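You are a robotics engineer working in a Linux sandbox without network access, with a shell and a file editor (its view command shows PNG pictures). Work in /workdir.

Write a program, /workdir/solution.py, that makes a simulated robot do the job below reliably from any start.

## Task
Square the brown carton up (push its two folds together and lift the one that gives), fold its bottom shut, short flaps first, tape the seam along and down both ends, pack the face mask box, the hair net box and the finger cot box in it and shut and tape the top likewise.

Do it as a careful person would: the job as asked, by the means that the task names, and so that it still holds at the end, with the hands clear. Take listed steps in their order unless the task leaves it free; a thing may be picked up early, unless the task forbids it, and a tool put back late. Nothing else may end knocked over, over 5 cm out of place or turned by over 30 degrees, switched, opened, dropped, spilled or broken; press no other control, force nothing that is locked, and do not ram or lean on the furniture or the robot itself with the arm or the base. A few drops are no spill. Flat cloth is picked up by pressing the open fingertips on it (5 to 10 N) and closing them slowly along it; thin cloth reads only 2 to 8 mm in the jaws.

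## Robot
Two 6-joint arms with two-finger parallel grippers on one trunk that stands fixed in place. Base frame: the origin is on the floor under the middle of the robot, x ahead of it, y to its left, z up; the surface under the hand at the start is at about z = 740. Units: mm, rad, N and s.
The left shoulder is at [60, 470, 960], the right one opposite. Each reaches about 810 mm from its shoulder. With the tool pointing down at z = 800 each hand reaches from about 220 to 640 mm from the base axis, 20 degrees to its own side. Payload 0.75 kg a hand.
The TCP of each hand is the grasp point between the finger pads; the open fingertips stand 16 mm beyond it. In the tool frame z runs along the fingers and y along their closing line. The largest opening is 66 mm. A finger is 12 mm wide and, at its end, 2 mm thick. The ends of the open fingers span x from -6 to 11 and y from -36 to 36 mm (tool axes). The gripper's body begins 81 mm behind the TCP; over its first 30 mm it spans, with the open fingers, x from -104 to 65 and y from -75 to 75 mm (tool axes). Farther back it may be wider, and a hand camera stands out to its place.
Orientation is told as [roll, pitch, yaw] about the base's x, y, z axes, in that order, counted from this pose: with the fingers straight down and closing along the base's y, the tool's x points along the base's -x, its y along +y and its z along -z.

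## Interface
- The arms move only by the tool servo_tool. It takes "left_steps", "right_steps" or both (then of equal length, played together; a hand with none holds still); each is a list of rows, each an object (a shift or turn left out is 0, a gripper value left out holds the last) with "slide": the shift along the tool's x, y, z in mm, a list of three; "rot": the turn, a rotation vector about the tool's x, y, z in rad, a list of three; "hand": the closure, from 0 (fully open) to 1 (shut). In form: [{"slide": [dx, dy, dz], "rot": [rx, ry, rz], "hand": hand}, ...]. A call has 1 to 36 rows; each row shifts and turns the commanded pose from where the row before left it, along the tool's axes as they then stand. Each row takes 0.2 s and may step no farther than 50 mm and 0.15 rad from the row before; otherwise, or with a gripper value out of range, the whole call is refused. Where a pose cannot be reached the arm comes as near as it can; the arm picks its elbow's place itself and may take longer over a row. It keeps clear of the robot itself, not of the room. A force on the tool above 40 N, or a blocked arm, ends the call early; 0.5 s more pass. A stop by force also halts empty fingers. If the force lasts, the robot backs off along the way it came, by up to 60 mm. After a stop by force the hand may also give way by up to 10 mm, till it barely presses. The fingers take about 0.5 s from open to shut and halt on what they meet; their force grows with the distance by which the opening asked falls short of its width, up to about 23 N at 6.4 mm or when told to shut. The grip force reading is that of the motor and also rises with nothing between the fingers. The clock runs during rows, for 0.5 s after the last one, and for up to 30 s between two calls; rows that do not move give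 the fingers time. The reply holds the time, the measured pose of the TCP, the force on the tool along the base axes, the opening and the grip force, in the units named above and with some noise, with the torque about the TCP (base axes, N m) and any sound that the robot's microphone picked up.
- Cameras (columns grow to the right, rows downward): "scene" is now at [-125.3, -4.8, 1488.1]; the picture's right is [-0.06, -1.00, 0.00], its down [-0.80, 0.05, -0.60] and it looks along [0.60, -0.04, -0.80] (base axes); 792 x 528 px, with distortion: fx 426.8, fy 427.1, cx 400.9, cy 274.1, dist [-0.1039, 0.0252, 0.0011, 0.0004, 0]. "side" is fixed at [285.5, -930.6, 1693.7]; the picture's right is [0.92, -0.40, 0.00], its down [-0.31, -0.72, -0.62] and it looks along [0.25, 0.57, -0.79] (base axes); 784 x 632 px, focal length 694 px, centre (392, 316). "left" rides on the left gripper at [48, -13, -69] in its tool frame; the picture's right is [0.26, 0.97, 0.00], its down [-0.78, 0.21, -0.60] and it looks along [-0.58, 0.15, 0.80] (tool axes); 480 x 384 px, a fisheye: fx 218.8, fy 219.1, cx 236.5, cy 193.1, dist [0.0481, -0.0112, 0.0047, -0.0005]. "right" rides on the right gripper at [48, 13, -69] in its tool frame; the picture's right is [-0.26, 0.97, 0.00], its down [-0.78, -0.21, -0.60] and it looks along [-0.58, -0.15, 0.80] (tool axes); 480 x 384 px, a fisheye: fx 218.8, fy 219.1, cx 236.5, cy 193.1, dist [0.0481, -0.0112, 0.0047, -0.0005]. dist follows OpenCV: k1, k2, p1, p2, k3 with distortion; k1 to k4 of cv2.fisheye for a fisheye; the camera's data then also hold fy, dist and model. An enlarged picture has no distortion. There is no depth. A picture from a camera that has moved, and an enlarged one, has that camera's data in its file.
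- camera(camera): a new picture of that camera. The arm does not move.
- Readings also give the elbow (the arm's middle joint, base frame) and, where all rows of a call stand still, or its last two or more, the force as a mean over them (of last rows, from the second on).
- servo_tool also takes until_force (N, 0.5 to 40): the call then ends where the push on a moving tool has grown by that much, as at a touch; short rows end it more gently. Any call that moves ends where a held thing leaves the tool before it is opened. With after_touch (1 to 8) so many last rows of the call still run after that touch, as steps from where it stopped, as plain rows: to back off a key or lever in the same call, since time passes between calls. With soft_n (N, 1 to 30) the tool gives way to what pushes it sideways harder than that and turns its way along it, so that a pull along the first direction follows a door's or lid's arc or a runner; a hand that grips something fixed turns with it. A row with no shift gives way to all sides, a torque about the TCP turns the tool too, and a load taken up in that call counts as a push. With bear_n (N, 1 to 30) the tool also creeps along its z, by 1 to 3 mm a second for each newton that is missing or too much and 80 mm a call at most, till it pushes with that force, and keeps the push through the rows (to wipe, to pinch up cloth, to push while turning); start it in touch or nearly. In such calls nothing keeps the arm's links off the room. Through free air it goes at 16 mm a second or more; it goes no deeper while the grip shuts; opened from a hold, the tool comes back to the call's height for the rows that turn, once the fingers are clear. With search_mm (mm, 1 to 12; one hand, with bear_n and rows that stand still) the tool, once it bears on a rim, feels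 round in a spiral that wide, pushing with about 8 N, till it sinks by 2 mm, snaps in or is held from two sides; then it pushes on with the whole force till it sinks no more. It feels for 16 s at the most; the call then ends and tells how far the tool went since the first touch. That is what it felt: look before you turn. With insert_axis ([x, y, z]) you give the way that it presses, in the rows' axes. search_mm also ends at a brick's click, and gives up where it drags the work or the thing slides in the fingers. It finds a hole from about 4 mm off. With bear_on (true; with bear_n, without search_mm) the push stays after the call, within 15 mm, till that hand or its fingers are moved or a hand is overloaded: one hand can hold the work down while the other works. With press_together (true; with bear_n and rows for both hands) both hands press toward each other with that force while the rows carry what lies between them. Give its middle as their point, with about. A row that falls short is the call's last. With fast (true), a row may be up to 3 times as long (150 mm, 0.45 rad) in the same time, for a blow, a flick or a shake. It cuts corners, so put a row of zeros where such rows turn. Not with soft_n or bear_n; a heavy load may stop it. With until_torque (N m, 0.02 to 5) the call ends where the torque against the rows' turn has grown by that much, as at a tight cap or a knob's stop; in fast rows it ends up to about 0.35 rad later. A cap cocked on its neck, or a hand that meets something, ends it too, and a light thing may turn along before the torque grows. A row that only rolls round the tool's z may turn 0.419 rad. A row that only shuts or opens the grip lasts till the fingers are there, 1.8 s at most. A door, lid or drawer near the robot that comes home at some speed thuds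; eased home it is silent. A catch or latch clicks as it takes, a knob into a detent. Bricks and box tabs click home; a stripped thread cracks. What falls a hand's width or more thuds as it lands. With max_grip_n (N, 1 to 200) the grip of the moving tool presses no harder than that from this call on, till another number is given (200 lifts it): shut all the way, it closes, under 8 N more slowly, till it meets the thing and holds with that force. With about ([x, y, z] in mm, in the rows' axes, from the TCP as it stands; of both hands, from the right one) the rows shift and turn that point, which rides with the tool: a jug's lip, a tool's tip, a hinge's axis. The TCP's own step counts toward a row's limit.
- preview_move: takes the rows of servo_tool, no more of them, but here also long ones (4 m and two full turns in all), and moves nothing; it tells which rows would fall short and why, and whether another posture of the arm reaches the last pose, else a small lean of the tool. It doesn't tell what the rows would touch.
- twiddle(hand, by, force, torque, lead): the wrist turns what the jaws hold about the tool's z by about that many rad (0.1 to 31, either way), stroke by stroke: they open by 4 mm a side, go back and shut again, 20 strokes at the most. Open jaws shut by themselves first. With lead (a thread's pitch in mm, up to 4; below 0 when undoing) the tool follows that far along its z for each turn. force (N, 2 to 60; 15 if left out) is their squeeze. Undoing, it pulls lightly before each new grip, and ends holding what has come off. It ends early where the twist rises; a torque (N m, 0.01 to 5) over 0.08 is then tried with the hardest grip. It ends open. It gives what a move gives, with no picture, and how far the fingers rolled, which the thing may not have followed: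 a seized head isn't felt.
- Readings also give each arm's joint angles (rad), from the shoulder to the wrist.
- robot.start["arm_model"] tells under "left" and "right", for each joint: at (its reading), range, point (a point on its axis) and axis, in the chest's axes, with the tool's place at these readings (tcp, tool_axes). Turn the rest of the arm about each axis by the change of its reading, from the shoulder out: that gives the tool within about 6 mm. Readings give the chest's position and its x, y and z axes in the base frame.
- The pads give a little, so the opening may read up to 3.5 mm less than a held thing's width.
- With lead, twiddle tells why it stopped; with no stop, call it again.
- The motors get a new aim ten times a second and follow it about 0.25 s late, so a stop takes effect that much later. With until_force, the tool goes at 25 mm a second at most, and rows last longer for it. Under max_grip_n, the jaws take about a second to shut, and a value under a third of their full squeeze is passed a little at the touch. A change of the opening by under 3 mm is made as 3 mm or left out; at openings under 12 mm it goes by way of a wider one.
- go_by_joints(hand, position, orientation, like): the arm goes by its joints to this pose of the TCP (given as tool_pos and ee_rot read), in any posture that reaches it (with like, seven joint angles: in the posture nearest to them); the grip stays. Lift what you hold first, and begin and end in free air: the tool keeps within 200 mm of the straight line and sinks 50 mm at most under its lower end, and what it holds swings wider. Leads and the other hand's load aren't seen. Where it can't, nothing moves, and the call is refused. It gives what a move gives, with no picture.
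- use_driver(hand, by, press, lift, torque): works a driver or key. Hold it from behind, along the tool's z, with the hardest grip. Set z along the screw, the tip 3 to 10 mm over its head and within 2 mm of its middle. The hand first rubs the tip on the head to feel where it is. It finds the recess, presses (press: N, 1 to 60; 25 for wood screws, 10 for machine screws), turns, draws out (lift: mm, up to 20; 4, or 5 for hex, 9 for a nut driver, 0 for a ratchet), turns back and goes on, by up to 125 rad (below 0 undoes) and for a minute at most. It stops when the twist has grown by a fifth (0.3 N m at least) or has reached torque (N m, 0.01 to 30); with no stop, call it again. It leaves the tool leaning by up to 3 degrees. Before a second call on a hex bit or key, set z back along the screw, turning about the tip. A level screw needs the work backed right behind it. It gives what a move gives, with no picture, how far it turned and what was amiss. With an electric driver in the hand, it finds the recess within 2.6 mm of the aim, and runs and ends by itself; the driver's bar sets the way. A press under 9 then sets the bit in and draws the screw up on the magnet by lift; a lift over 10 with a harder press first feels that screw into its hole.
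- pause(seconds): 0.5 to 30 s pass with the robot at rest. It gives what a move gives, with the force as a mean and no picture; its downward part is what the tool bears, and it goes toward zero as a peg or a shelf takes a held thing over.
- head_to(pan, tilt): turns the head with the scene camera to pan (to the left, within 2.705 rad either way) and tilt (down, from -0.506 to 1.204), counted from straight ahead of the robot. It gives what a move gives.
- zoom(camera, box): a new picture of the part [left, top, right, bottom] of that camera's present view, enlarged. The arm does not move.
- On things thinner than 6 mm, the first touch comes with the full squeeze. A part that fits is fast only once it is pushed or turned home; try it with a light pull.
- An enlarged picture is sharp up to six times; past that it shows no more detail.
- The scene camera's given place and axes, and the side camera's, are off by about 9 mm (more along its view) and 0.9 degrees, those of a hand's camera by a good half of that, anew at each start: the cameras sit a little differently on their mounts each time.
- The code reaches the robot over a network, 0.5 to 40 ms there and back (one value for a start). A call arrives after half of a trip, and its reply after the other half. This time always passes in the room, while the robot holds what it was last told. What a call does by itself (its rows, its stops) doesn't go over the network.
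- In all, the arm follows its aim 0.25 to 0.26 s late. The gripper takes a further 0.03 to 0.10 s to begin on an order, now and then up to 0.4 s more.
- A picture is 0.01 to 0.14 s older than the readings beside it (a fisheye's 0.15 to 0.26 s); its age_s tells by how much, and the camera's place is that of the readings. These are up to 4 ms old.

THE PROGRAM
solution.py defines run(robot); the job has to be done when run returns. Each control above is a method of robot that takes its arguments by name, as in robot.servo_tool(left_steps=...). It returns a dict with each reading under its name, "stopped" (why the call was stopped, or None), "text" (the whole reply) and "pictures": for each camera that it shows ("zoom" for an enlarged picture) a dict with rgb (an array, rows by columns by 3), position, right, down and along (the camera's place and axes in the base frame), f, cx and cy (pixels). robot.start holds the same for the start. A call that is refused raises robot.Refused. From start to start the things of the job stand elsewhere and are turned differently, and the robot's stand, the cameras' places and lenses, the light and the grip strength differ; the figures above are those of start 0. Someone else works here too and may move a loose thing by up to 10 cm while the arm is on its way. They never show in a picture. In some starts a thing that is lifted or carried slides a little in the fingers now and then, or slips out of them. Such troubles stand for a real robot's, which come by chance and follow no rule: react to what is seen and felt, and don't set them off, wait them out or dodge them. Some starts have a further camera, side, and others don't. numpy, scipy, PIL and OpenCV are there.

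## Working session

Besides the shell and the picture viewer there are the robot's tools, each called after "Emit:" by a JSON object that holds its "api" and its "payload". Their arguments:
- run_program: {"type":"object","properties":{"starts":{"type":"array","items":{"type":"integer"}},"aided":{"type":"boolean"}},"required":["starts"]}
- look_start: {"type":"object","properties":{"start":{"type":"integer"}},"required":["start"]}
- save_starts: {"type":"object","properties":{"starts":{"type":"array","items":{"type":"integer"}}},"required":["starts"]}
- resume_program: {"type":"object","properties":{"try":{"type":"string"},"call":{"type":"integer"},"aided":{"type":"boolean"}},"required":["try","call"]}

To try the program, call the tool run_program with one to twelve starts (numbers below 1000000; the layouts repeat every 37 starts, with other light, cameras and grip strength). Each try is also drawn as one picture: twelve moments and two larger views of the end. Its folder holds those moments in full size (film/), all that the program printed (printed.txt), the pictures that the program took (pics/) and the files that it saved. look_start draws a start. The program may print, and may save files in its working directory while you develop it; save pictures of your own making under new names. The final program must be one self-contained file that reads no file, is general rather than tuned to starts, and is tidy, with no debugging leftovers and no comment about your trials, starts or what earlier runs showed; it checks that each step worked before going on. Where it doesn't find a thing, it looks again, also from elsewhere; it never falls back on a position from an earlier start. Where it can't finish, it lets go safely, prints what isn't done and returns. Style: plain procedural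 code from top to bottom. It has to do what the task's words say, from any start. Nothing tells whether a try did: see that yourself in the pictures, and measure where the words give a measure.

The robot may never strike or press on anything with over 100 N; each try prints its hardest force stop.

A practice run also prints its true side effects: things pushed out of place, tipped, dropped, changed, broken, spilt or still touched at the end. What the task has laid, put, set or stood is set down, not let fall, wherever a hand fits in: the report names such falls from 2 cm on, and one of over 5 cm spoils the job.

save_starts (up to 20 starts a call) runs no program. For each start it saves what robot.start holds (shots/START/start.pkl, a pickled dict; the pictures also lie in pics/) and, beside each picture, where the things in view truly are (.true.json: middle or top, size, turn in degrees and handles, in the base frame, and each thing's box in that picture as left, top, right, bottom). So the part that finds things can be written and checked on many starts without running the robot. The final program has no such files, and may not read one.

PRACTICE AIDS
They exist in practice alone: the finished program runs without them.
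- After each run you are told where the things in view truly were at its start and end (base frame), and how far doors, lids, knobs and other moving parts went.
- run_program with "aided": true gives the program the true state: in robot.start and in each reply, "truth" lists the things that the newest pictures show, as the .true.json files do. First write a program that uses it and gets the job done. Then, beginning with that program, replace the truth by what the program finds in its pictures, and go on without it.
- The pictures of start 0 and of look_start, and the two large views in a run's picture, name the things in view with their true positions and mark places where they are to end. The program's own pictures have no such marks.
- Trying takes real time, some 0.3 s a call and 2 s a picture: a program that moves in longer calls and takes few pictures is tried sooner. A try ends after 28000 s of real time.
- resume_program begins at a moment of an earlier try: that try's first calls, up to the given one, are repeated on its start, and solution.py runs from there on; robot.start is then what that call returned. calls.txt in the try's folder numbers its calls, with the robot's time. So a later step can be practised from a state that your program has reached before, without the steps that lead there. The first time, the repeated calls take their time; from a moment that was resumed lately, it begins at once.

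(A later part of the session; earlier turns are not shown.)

```bash
cd /workdir && ls && wc -l dev/*.py
```

```text
__pycache__
dev
mk.sh
pics
runs
shots
solution.py
start0
tools
view
    80 dev/aid.py
   457 dev/base.py
   225 dev/base_v1.py
   299 dev/base_v2.py
    36 dev/cal.py
   137 dev/dbg.py
   125 dev/dbg_v2.py
    20 dev/e1.py
    36 dev/e10.py
    60 dev/e11.py
    42 dev/e12.py
    35 dev/e13.py
    27 dev/e14.py
    23 dev/e15.py
    35 dev/e16.py
    26 dev/e17.py
    42 dev/e18.py
    25 dev/e19.py
    33 dev/e2.py
    33 dev/e20.py
    48 dev/e21.py
    37 dev/e22.py
    44 dev/e23.py
    19 dev/e24.py
    33 dev/e25.py
    19 dev/e26.py
    14 dev/e27.py
    16 dev/e28.py
    18 dev/e29.py
    25 dev/e3.py
    27 dev/e4.py
    22 dev/e5.py
    20 dev/e6.py
    18 dev/e7.py
    22 dev/e8.py
    38 dev/e9.py
   121 dev/fit0.py
    34 dev/gun0.py
   133 dev/s1.py
   100 dev/s2.py
   115 dev/s3.py
    12 dev/s4.py
    18 dev/t1.py
     7 dev/t2.py
  2756 total
```

```bash
cd /workdir && cat dev/base.py
```

```text
import math
import numpy as np
import cv2
from scipy.spatial.transform import Rotation
from scipy.optimize import least_squares
from scipy.sparse.csgraph import shortest_path

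S = {}
HANDS = ('left', 'right')
SIDE = {'left': 1.0, 'right': -1.0}
DOWN = np.diag([-1.0, 1.0, -1.0])
X, Y, Z = np.eye(3)
TABLE = 740.0
LIMITS = np.array([[-3.054, 3.054], [-1.815, 1.221], [0.035, 2.82], [-3.054, 3.054], [-1.832, 2.199], [-3.054, 3.054]])
GIVE = np.array([0.0, 2.6, 3.0, 12.0, 11.0, 12.0]) / 1000
SOFT = np.array([11.5, 3.5, 5.0, 12.0, 10.0, 20.0]) / 1000
DRAG = np.array([1.5, 6.0, 5.0, 1.5, 1.5, 3.0]) / 1000


class Failed(Exception):
    pass


# ---------------------------------------------------------------- geometry

def vec(*a):
    return np.array(a, float)


def cos(deg):
    return math.cos(math.radians(deg))


def sin(deg):
    return math.sin(math.radians(deg))


def heading(deg):
    return vec(cos(deg), sin(deg), 0)


def azimuth(v):
    return math.degrees(math.atan2(v[1], v[0]))


def unit(v):
    v = np.asarray(v, float)
    return v / np.linalg.norm(v)


def rotm(v):
    return cv2.Rodrigues(np.asarray(v, float))[0]


def rotv(R):
    return Rotation.from_matrix(R).as_rotvec()


def turn(axis, deg):
    return rotm(unit(axis) * math.radians(deg))


def frame(z, y=None, x=None):
    """Tool axes with the fingers along z, and y or x as near to the given direction as can be."""
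    z = unit(z)
    x = unit(np.cross(y, z)) if y is not None else unit(x - z * np.dot(x, z))
    return np.column_stack([x, np.cross(z, x), z])


def lean(n, deg):
    """Tool axes leaning back toward the level direction n, with the jaws closing across it and the camera below."""
    return frame(-n * sin(deg) - Z * cos(deg), x=n * cos(deg) - Z * sin(deg))


def shifted(pose, d):
    return pose[0] + d, pose[1]


def backed(pose, mm):
    return shifted(pose, -pose[1][:, 2] * mm)


def slab(centre, axes, half):
    """A block: its middle, its three axes as rows and its half sizes."""
    return np.asarray(centre, float), np.asarray(axes, float), np.asarray(half, float)


def upright(centre, d, half):
    return slab(centre, [d, np.cross(Z, d), Z], half)


def between(a, b, t):
    return a[0] + (b[0] - a[0]) * t, a[1] @ rotm(rotv(a[1].T @ b[1]) * t)


def rows_needed(a, b, step, spin):
    return max(1, math.ceil(max(np.linalg.norm(b[0] - a[0]) / step, np.linalg.norm(rotv(a[1].T @ b[1])) / spin) - 1e-6))


def tip(p, R, off=(2.5, 0, 16)):
    """The pose that puts a point of the tool, by default the fingertips' middle, at p."""
    return np.asarray(p, float) - R @ np.array(off, float), R


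# ---------------------------------------------------------------- the arms' kinematics

def arm_points(hand, q):
    """Shoulder, elbow, wrist, TCP, tool axes and joint axes for six joint angles."""
    s = -SIDE[hand]
    shoulder = vec(60, 470 * SIDE[hand], 960)
    upper = rotm(Z * s * q[0]) @ rotm(Y * q[1])
    elbow = shoulder + upper @ vec(59.55, 0, 300)
    fore = upper @ rotm(Y * (q[2] - math.pi / 2))
    wrist = elbow + fore[:, 0] * 300
    bent = fore @ rotm(X * s * q[3]) @ rotm(Y * q[4])
    R = bent @ rotm(X * s * q[5])
    tool = np.column_stack([-R[:, 2], R[:, 1], R[:, 0]])
    axes = np.array([Z * s, upper[:, 1], upper[:, 1], fore[:, 0] * s, bent[:, 1], bent[:, 0] * s])
    return shoulder, elbow, wrist, wrist + 199.8 * tool[:, 2], tool, axes


def tool_at(hand, q):
    return arm_points(hand, q)[3:5]


def arm_joints(hand, p, R, like=None):
    """Joint angles for a pose, with the elbow up and the wrist nearest to like; None if out of reach."""
    s = -SIDE[hand]
    w = p - 199.8 * R[:, 2] - vec(60, 470 * SIDE[hand], 960)
    az, r = math.atan2(w[1], w[0]), math.hypot(w[0], w[1])
    d, a = np.linalg.norm(w), 305.85
    if not 60 < d < a + 300:
        return None
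    q1 = math.atan2(r, w[2]) - math.acos((a * a + d * d - 300 ** 2) / (2 * a * d)) - 0.19595
    q2 = math.pi - math.acos((a * a + 300 ** 2 - d * d) / (2 * a * 300)) + 0.19595
    M = (rotm(Z * az) @ rotm(Y * (q1 + q2 - math.pi / 2))).T @ np.column_stack([R[:, 2], R[:, 1], -R[:, 0]])
    q4 = math.acos(np.clip(M[0, 0], -1, 1))
    both = [vec(s * az, q1, q2, s * math.atan2(k * M[1, 0], -k * M[2, 0]), k * q4, s * math.atan2(k * M[0, 1], k * M[0, 2])) for k in (1, -1)]
    return both[0] if like is None else min(both, key=lambda q: np.abs(q - like).sum())


def margin(q):
    """How far, in rad, the joints are from their limits and the arm from its full stretch."""
    return -9.0 if q is None else min((q - LIMITS[:, 0]).min(), (LIMITS[:, 1] - q).min(), q[2] - 0.25)


def easy(hand, pose):
    """The joint angles for a pose with the least twist in the wrist."""
    both = [arm_joints(hand, *pose, vec(0, 0, 0, 0, k * 9, 0)) for k in (1, -1)]
    if both[0] is None:
        raise Failed('the %s hand cannot reach %s' % (hand, np.round(pose[0])))
    return min(both, key=lambda q: abs(q[3]) + abs(q[5]) + 9 * (margin(q) < 0))


def slack(hand, poses):
    """The least margin along a row of poses, also from a straight wrist, and the first joint angles, for the better wrist posture."""
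    best = (-9.0, None)
    for k in (9, -9):
        way = [vec(0, 0, 0, 0, k, 0)]
        for pose in poses:
            way.append(arm_joints(hand, *pose, way[-1]))
            if way[-1] is None:
                return best
        way = np.unwrap(way[1:], axis=0)
        least = min(min(margin(q), abs(q[4])) for q in way)
        if least > best[0]:
            best = (least, way[0])
    return best


def sag(hand, q):
    """How far the soft joints give under the weight of the arm and its load."""
    shoulder, elbow, wrist, p, R, axes = arm_points(hand, q)
    mass, centre = S['load'][hand]
    weights = [(0.8, shoulder * 0.3 + elbow * 0.7, 1), (0.73, elbow * 0.45 + wrist * 0.55, 2), (0.12, wrist + R[:, 2] * 45, 4),
               (0.6, p + R @ vec(-10, 0, -100), 5), (mass, p + R @ centre, 5)]
    torque = np.zeros(6)
    for m, c, last in weights:
        arms = c - np.array([shoulder, shoulder, elbow, wrist, wrist, wrist])
        torque[:last + 1] += (m * 0.00981 * (arms[:, 0] * axes[:, 1] - arms[:, 1] * axes[:, 0]))[:last + 1]
    return GIVE * torque


def strain(hand, q, push):
    """How far beyond its place the arm must be aimed for the fingertips to push with a force."""
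    shoulder, elbow, wrist, p, R, axes = arm_points(hand, q)
    arms = p + R @ S['point'][hand] - np.array([shoulder, shoulder, elbow, wrist, wrist, wrist])
    return SOFT * (np.cross(arms, push) * axes).sum(1) / 1000


# ---------------------------------------------------------------- readings and motion

def take(reply):
    if 'left_tool_pos' in reply:
        S['last'] = reply
    S['heard'] += reply.get('heard', '').split(', ')
    log_reply(reply)
    return reply


def read_pose(hand):
    r = S['last']
    return np.array(r[hand + '_tool_pos'], float), Rotation.from_euler('xyz', r[hand + '_ee_rot']).as_matrix() @ DOWN


def joints(hand):
    """The true joint angles: the readings with their calibrated offsets."""
    return np.delete(np.array(S['last'][hand + '_joint angles'], float), 2) + S['bias'][hand]


def pose(hand):
    return tool_at(hand, joints(hand))


def force(hand):
    return np.array(S['last'][hand + '_wrist_force'], float)


def width(hand):
    return S['last'][hand + '_grip_width']


def aim(hand):
    return tool_at(hand, S['q'][hand])


def resync(hand):
    """Takes the arm's present place as its aim, as the servo does after a stop."""
    S['q'][hand], S['sent'][hand], S['lead'][hand], S['push'][hand] = joints(hand), read_pose(hand), np.zeros(6), np.zeros(3)


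def begin(robot):
    S.update(robot=robot, last=robot.start, heard=[], things=dict(FIXED))
    for key in ('q', 'sent', 'lead', 'push', 'bias', 'mount', 'load', 'point', 'held'):
        S[key] = {}
    for h in HANDS:
        S['bias'][h], S['mount'][h] = np.zeros(6), np.zeros(6)
        unload(h)
        resync(h)


def unload(hand):
    S['load'][hand], S['point'][hand], S['held'][hand] = (0.0, np.zeros(3)), Z * 16, np.zeros((0, 4))


def jump(hand, q):
    """Goes by the joints to true joint angles, which also ties the servo's aim to ours."""
    order = q - S['bias'][hand] - sag(hand, q)
    p, R = tool_at(hand, order)
    rpy = Rotation.from_matrix(R @ DOWN).as_euler('xyz')
    S['q'][hand], S['sent'][hand], S['lead'][hand], S['loose'] = q, (p, R), np.zeros(6), S.get('loose', set()) - {hand}
    take(S['robot'].go_by_joints(hand=hand, position=p.tolist(), orientation=rpy.tolist(), like=np.insert(order, 2, 0).tolist()))


def halt(why):
    for h in HANDS:
        resync(h)
    raise Failed('a move was stopped: %s' % why)


def drive(ways, grip=None, push=None, **options):
    """Plays equally long lists of true joint angles, allowing for offsets, sag and friction."""
    orders = {}
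    for h, way in ways.items():
        orders[h] = [S['sent'][h]]
        pushes = np.linspace(S['push'][h], (push or {}).get(h, S['push'][h]), len(way) + 1)[1:]
        for q, S['push'][h] in zip(way, pushes):
            change = q - S['q'][h]
            limit = np.maximum(DRAG, np.abs(S['lead'][h]) - 0.2 * np.abs(change).max())
            S['lead'][h], S['q'][h] = np.clip(S['lead'][h] + 2 * change, -limit, limit), q
            orders[h].append(tool_at(h, q - S['bias'][h] - sag(h, q) + strain(h, q, S['push'][h]) + S['lead'][h]))
    rows = {h: [] for h in ways}
    for k in range(len(next(iter(ways.values())))):
        n = max(rows_needed(o[k], o[k + 1], 49, 0.148) for o in orders.values())
        for h, o in orders.items():
            for i in range(n):
                (p, R), (p2, R2) = between(o[k], o[k + 1], i / n), between(o[k], o[k + 1], (i + 1) / n)
                rows[h].append({'slide': (R.T @ (p2 - p)).tolist(), 'rot': rotv(R.T @ R2).tolist()})
    for h in ways:
        S['sent'][h] = orders[h][-1]
        if grip and h in grip:
            rows[h][0]['hand'] = float(np.clip(1 - grip[h] / 66, 0, 1))
    total = len(next(iter(rows.values())))
    size = math.ceil(total / math.ceil(total / 36))
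    for first in range(0, total, size):
        reply = take(S['robot'].servo_tool(**{h + '_steps': r[first:first + size] for h, r in rows.items()}, **options))
        if reply['stopped']:
            halt(reply['stopped'])
        S['loose'] = S.get('loose', set()) | {h for h in ways if h + ' hand out of reach' in reply['text']}
    if any(rows_needed(read_pose(h), S['sent'][h], 110, 0.4) > 1 for h in ways):
        halt('an arm fell short')


def move(left=None, right=None, step=35, spin=0.13, rest=0, **options):
    """Takes the hands along straight lines through lists of poses (p, R), in step with each other."""
    goals = {h: list(w) for h, w in (('left', left), ('right', right)) if w is not None}
    at = {h: aim(h) for h in goals}
    ways = {h: [S['q'][h]] for h in goals}
    for k in range(max(len(w) for w in goals.values())):
        to = {h: w[min(k, len(w) - 1)] for h, w in goals.items()}
        n = max(rows_needed(at[h], to[h], step, spin) for h in goals)
        for h in goals:
            for i in range(n):
                q = arm_joints(h, *between(at[h], to[h], (i + 1) / n), ways[h][-1])
                if margin(q) < 0 or abs(q[5] - ways[h][-1][5]) > 4:
                    raise Failed('the %s hand cannot reach %s' % (h, np.round(to[h][0])) + ' %s %s' % (ways[h][-1].round(2), q))
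                ways[h].append(q)
        at = to
    drive({h: w[1:] + w[-1:] * rest for h, w in ways.items()}, **options)


def go(hand, *poses, grip=None, push=None, **options):
    move(**{hand: poses}, grip=None if grip is None else {hand: grip}, push=None if push is None else {hand: push}, **options)


def glide(left=None, right=None, pace=0.09, rest=0, **options):
    """Takes the arms along straight lines in joint space through lists of joint angles."""
    goals = {h: list(w) for h, w in (('left', left), ('right', right)) if w is not None}
    ways = {h: [S['q'][h]] for h in goals}
    for k in range(max(len(w) for w in goals.values())):
        legs = {h: (ways[h][-1], w[min(k, len(w) - 1)]) for h, w in goals.items()}
        n = max(1, math.ceil(max(np.abs((b - a) * vec(1, 1, 1, 0.7, 0.8, 0.7)).max() for a, b in legs.values()) / pace))
        for h, (a, b) in legs.items():
            ways[h] += [a + (b - a) * (i + 1) / n for i in range(n)]
    drive({h: w[1:] + w[-1:] * rest for h, w in ways.items()}, **options)


def jaws(hand, opening, **options):
    drive({hand: [S['q'][hand]]}, grip={hand: opening}, **options)


def settle(*hands, within=1.5):
    """Nudges free hands till they rest where they are aimed."""
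    for _ in range(4):
        off = [h for h in hands if np.linalg.norm(pose(h)[0] - aim(h)[0]) > within]
        if not off:
            return
        for h in off:
            S['lead'][h] = np.clip(S['lead'][h] + np.clip(arm_joints(h, *aim(h), joints(h)) - joints(h), -0.02, 0.02) * 0.9, -0.035, 0.035)
        drive({h: [S['q'][h]] * 2 for h in off})


# ---------------------------------------------------------------- free ways

FIXED = {'table': upright((500, 0, TABLE - 100), X, (900, 1500, 100)), 'stand': upright((-100, 0, 700), X, (245, 700, 165)),
         'mast': upright((-200, 0, 1200), X, (150, 90, 500)), 'back': upright((900, -300, 800), X, (190, 700, 170))}
FINGER = vec((2.5, 1, 11, 6), (2.5, 5, -4, 10), (2, 11, -30, 19), (2, 6, -58, 24))
GRIPPER = vec(*[(0, y, -93, 21) for y in (-57, -20, 20, 57)], (-52, 0, -120, 27), (-90, 0, -120, 27), (46, -13, -86, 21), (46, 13, -86, 21),
              (0, 0, -135, 35), (0, 0, -170, 35))


def balls(hand, q, opening=None):
    """Rows of x, y, z and radius that cover an arm, its gripper and what it holds."""
    shoulder, elbow, wrist, p, R, _ = arm_points(hand, q)
    finger = FINGER + vec(0, (width(hand) if opening is None else opening) / 2, 0, 0)
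    tool = np.vstack([finger, finger * vec(1, -1, 1, 1), GRIPPER, S['held'][hand]])
    tool[:, :3] = p + tool[:, :3] @ R.T
    fore = np.linspace(np.r_[wrist, 36], np.r_[elbow, 45], 7)
    return np.vstack([tool, fore, np.r_[(shoulder + elbow) / 2, 60]])


def gap_to(B, blocks):
    """The least distance between balls and blocks."""
    C, A, H = (np.array(v) for v in zip(*blocks))
    out = np.abs(np.einsum('mij,nmj->nmi', A, B[:, None, :3] - C)) - H
    return (np.linalg.norm(np.maximum(out, 0), axis=2) + np.minimum(out.max(2), 0) - B[:, 3:]).min()


def gap_between(A, B):
    return (np.linalg.norm(A[:, None, :3] - B[:, :3], axis=2) - A[:, 3:] - B[:, 3]).min()


def free_way(hand, goal):
    """Joint angles through which the arm gets to its goal clear of the things and of the other arm."""
    other = HANDS[hand == 'left']
    there, blocks, rng = balls(other, S['q'][other]), list(S['things'].values()), np.random.default_rng(0)
    ends = [S['q'][hand], goal]
    end_balls = [balls(hand, q) for q in ends]
    end_gaps = [min(gap_to(B, blocks), gap_between(B, there)) for B in end_balls]

    def free(q):
        B = balls(hand, q)
        needed = min([30] + [g - 3 + 0.15 * np.abs(B - E).max() for g, E in zip(end_gaps, end_balls)])
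        return min(gap_to(B, blocks), gap_between(B, there)) > needed

    nodes = list(ends)
    for q in ends:
        for back, up in ((60, 0), (0, 60), (120, 30), (60, 120), (0, 200), (140, 140)):
            nodes.append(arm_joints(hand, *shifted(backed(tool_at(hand, q), back), Z * up), q))
    for spread in (0, 0.25, 0.5, 0.8):
        nodes += [ends[0] + (goal - ends[0]) * rng.random() + (rng.normal(0, 1, 6) - vec(0, 1, 0, 0, 0, 0)) * spread for _ in range(40 * bool(spread))]
        nodes = ends + [q for q in nodes[2:] if margin(q) > 0 and free(q)]
        cost = np.linalg.norm((np.array(nodes)[:, None] - nodes) * vec(1, 1, 1, 0.5, 0.6, 0.4), axis=2) + 0.15
        passed = set()
        for _ in range(300):
            before = shortest_path(cost, indices=0, return_predecessors=True)[1]
            if before[1] < 0:
                break
            way = [1]
            while way[0]:
                way.insert(0, before[way[0]])
            for i, j in set(zip(way, way[1:])) - passed:
                between_them = np.linspace(nodes[i], nodes[j], int(np.abs(nodes[i] - nodes[j]).max() / 0.04) + 3)[1:-1]
                if not all(free(q) for q in rng.permutation(between_them)):
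                    cost[i, j] = cost[j, i] = 0
                    break
                passed.add((i, j))
            else:
                return [nodes[i] for i in way[1:]]
    raise Failed('no free way for the %s arm' % hand)


def travel(hand, to, grip=None, pace=0.1, rest=0):
    """Takes a hand through free air to a pose or to joint angles."""
    goal = easy(hand, to) if isinstance(to, tuple) else to
    glide(**{hand: free_way(hand, goal)}, pace=pace, rest=rest, grip=None if grip is None else {hand: grip}, push={hand: np.zeros(3)})
    if np.abs(joints(hand) - goal).max() > 0.25 or hand in S['loose']:
        jump(hand, goal)


# ---------------------------------------------------------------- cameras

def project(pic, P):
    """Pixels of base-frame points in a picture."""
    d = (np.asarray(P, float) - pic['position']) @ np.array([pic['right'], pic['down'], pic['along']]).T
    k = pic.get('dist')
    if pic.get('model') == 'fisheye':
        r = np.hypot(d[..., 0], d[..., 1]) + 1e-9
        t = np.arctan2(r, d[..., 2])
        s = t * (1 + k[0] * t ** 2 + k[1] * t ** 4 + k[2] * t ** 6 + k[3] * t ** 8) / r
        x, y = d[..., 0] * s, d[..., 1] * s
    else:
        x, y = d[..., 0] / d[..., 2], d[..., 1] / d[..., 2]
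        if k is not None:
            r2 = x * x + y * y
            s = 1 + k[0] * r2 + k[1] * r2 ** 2 + k[4] * r2 ** 3
            x, y = x * s + 2 * k[2] * x * y + k[3] * (r2 + 2 * x * x), y * s + k[2] * (r2 + 2 * y * y) + 2 * k[3] * x * y
    return np.stack([pic['cx'] + pic['f'] * x, pic['cy'] + pic.get('fy', pic['f']) * y], -1)


def rays(pic, uv):
    """Unit directions, in the base frame, of pixels."""
    uv = np.asarray(uv, float)
    flat = uv.reshape(-1, 1, 2)
    K = np.array([[pic['f'], 0, pic['cx']], [0, pic.get('fy', pic['f']), pic['cy']], [0, 0, 1]])
    if pic.get('model') == 'fisheye':
        xy = cv2.fisheye.undistortPoints(flat, K, np.array(pic['dist'], float))
    else:
        xy = cv2.undistortPoints(flat, K, np.array(pic.get('dist', np.zeros(5)), float))
    d = np.column_stack([xy.reshape(-1, 2), np.ones(len(flat))]) @ np.array([pic['right'], pic['down'], pic['along']])
    return (d / np.linalg.norm(d, axis=1, keepdims=True)).reshape(uv.shape[:-1] + (3,))


def on_level(pic, uv, z):
    d = rays(pic, uv)
    return pic['position'] + d * ((z - pic['position'][2]) / d[..., 2:])
```

```bash
cd /workdir && cat dev/s1.py dev/s4.py dev/t2.py dev/t1.py
```

```text
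# ---------------------------------------------------------------- squaring up and standing

NOTHING = np.zeros(3)


def touch_table(hand, at):
    """Lowers shut fingertips on the table; returns how much higher than reckoned they stand."""
    go(hand, shifted(at, Z * 8))
    go(hand, shifted(at, -Z * 2), step=4, rest=2, push=-Z * 4)
    p, R = pose(hand)
    return min((p + R @ vec(x, y, 16))[2] for x in (-3.5, 8.5) for y in (-2, 2)) - TABLE


def drag(c, e, c2, e2):
    """Slides the flat carton by the open fingertips of the right hand."""
    yaw = (azimuth(e2) - azimuth(e) + 180) % 360 - 180
    n = unit((vec(60, -470, 0) - (c + c2) / 2) * vec(1, 1, 0))

    def on(t, z):
        return tip(c + (c2 - c) * t + Z * z, lean(turn(Z, yaw * (t - 0.5)) @ n, 0))

    travel('right', on(0, 70), grip=66)
    go('right', on(0, 22))
    go('right', on(0, 12), step=5, rest=1, push=-Z * 8)
    go('right', on(1, 12), step=12, spin=0.06, rest=2)
    go('right', on(1, 16), rest=1, push=NOTHING)
    go('right', on(1, 70))


def square_up(c, e):
    """Pushes the folds together, lifts the right one till the tube stands square, and keeps hold of it there."""
    a, fold = np.cross(Z, e), c - e * 205

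    def slant(d, deg):
        return frame(d * sin(deg) - Z * cos(deg), x=-a)

    def stop(s, z, deg=24):
        return tip(fold + e * (s - 2) + Z * z, slant(e, deg))

    def hook(s, z):
        R = slant(-e, 10)
        return tip(fold + e * s + Z * (z + lift), R, (2.5, 33 * np.sign(R[:, 1] @ e), 16))

    def strut(deg, newtons):
        return {'left': e * (newtons * cos(deg) + 1) - Z * 2, 'right': -newtons * (e * cos(deg) + Z * sin(deg))}

    travel('right', tip(fold + e * 428 + Z * 60, slant(-e, 10)), grip=0)
    lift = touch_table('right', tip(fold + e * 428, slant(-e, 10)))
    note('touch %.1f' % lift)
    go('right', tip(fold + e * 428 + Z * 35, slant(-e, 10)), push=NOTHING)
    travel('left', stop(-12, 70), grip=0)
    move([stop(-12, 25)], [hook(420, 35)], grip={'right': 66})
    move([stop(-10, 5)], [hook(418, 15)], step=8)
    move([stop(-8, 1)], [hook(416, 11)], step=3, rest=1, push={'left': -Z * 2})
    settle('right', within=1.0)
    move([stop(0, 1)], [hook(410, 11)], step=3, rest=1)
    move([stop(0, 1)], [hook(410, 11)], rest=2, push=strut(0, 15)); note('pressed', HANDS)
    move([stop(0, 1)], [hook(410, 26)], step=4, rest=2); note('lifted', HANDS)
    last = vec(7, 0, 24)
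    for deg, shift, tilt, newtons in ((20, 0, 24, 10), (35, 0, 24, 6), (60, 30, 30, 2), (75, 65, 40, 2), (93, 65, 44, 2)):
        way = np.linspace(last, (deg, shift, tilt), 4)[1:]
        move([stop(s - 2 * (d > 35), 1.5, t) for d, s, t in way], [hook(s + 240 + 170 * cos(d), 4.5 + 170 * sin(d)) for d, s, t in way],
             step=10, push=strut(deg, newtons))
        last = way[-1]; note('arc %d' % deg)
    go('right', aim('right'), rest=1, push=strut(93, 13)['right'])
    go('left', stop(49, 3, 38), stop(37, 8, 32), stop(37, 50, 40), stop(-40, 110, 55), step=20, push=NOTHING)
    for angles, newtons in (((105,), 6), ((112, 118), 3), ((105, 94), 4)):
        go('right', *[hook(305 + 170 * cos(d), 4.5 + 170 * sin(d)) for d in angles], step=10, push=-Z * newtons - e); note('over')
    go('right', aim('right'), rest=1, push=-Z * 14)
    return fold + e * 185 + Z * 88.5


def lock_square(c, e):
    """Creases the left bottom flap of the lying tube inward, which keeps the tube from falling flat again."""
    a = np.cross(Z, e)
    S['things']['carton'] = upright(c, e, (128, 137, 90))

    def on(deg, off):
        out, swing = -e * cos(deg) - a * sin(deg), np.interp(deg, (0, 45, 90), (0, 10, 35))
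        return tip(c - e * 121.75 - a * 47 + (e * sin(deg) - a * cos(deg)) * 68 + out * off + Z * 15, lean(-e * cos(swing) - a * sin(swing), 75))

    travel('left', on(0, 40))
    go('left', on(0, 15))
    go('left', *[on(d, 4) for d in (0, 15, 30, 45)], step=15, push=(e + a) * 2.5)
    go('left', *[on(d, 4) for d in (60, 75, 90)], step=12, rest=2, push=a * 4.5); note('locked', HANDS)
    go('left', *[on(d, 10) for d in (70, 50, 25, 0)], on(0, 40), step=25, push=NOTHING)
    go('right', shifted(aim('right'), Z * 30), step=8, push=NOTHING)
    go('right', shifted(aim('right'), Z * 40 + e * 60)); note('free')


def turn_over(choices, p, e, p2, e2, height):
    """Squeezes the end walls, turns the carton in the air and sets it down. Each hand's choices give its axes along the way."""
    def hold(hand, axes, p, e, t, gap=0):
        R, d = axes(e, t), e * SIDE[hand]
        return tip(p - d * (123.5 + gap), R, (2.5 + np.clip(R[:, 0] @ d * 30, -6, 6), 0, 16))

    def play(stations, newtons=None, **options):
        way = {h: [hold(h, chosen[h], *s) for s in stations] for h in HANDS}
        move(**way, push=None if newtons is None else {h: stations[-1][1] * SIDE[h] * newtons for h in HANDS}, **options)

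    up, up2 = vec(*p[:2], height), vec(*p2[:2], height)
    air = [(up + (up2 - up) * t, unit(e + (e2 - e) * t), t) for t in np.linspace(0, 1, 13)]
    chosen = {}
    for h in HANDS:
        tried = [slack(h, [hold(h, axes, *s) for s in [(p, e, 0, 35)] + air + [(p2, e2, 1, 45)]]) for axes in choices[h]]
        k = int(np.argmax([min(t[0], 0.25) for t in tried])); print(h, k, np.round([t[0] for t in tried], 2))
        if tried[k][0] < 0.03:
            raise Failed('the %s arm cannot turn the carton here' % h)
        chosen[h] = choices[h][k]
        travel(h, tried[k][1])
    play([(p, e, 0, 12)])
    settle(*HANDS)
    play([(p, e, 0)], step=5, rest=1); note('near', HANDS)
    play([(p, e, 0)], 9, rest=2); note('pinch', HANDS)
    play(air[:1], step=15); note('up')
    for k in (1, 5, 9):
        play(air[k:k + 4], 9, step=15, spin=0.1)
    note('rolled ' + cs()[:60], HANDS)
    play([(p2 + Z * 25, e2, 1)], step=15)
    play([(p2 - Z * 2, e2, 1)], step=6, rest=1); note('low', HANDS)
    play([(p2 - Z * 2, e2, 1, 3)], 0, rest=2)
    play([(p2 + Z * 10, e2, 1, 45)], step=10); note('free')


def stand_up(c, e, skew, c2, e2):
    """Stands the lying tube on its top flaps."""
    def rolling(hand, first):
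        return lambda e, t: turn(e, first - 90 * t) @ lean(-e * SIDE[hand], 90)

    choices = {'left': [rolling('left', first) for first in (90, 60)], 'right': [rolling('right', first) for first in (90, 60, 30, 0, -20)]}
    move([aim('left')], [aim('right')], grip={'left': 60, 'right': 60})
    turn_over(choices, c + Z * 40 + e * skew * 40 / 170, e, c2 + np.cross(Z, e2) * 40, e2, 955)

# ---------------------------------------------------------------- turning over and packing

def flip(c, e, c2, e2):
    """Turns the carton on its taped bottom: the right hand rolls it while it spins on the left fingertips."""
    def rolling(way):
        return lambda e, t: turn(e, way * 180 * (1 - t)) @ lean(e, 99 - 18 * t)

    S['things']['carton'] = upright(vec(*c[:2], TABLE), e, (126, 90, 190))
    move([aim('left')], [aim('right')], grip={'left': 0, 'right': 60})
    turn_over({'left': [lambda e, t: lean(-e, 82)], 'right': [rolling(-1), rolling(1)]}, c - Z * 33, e, c2 + Z * 33, e2, 915)
    S['things']['carton'] = upright(c2, e2, (126, 90, 140))

def test(robot):
    restore(robot)
    LIMITS[2, 1] = 3; go('right', shifted(aim('right'), vec(70, 0, 60))); LIMITS[2, 1] = 2.82; jump('right', S['q']['right']); snap('scene'); find_gun()
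    c, e, _ = find_tube(vec(380, -180, 830), heading(-68))
    flip(c, e, vec(383, -213, 793), heading(-67))
    view(c, 130); view(c, 130, 'scene')

def test(robot):
    start_aided(robot, 11)
    c, e = find_flat()
    c2, e2 = vec(380, -215, TABLE), heading(-97)
    drag(c, e, c2, e2); note('dragged')
    c, e = (c2, e2) if 'DRY' in globals() else find_flat()
    S['things']['carton'] = upright(c, e, (207, 137, 14))
    c = square_up(c, e); note('up %s' % c.round())
    lock_square(c if 'DRY' in globals() else find_tube(c, e)[0], e)
    if 'DRY' not in globals():
        c, e, skew = find_tube(c, e)
    else:
        skew = 15
    view(c, 170)
    w, e2 = vec(385, -210, 876), heading(-62)
    stand_up(c, e, skew, w, e2)
    view(w, 170)
```

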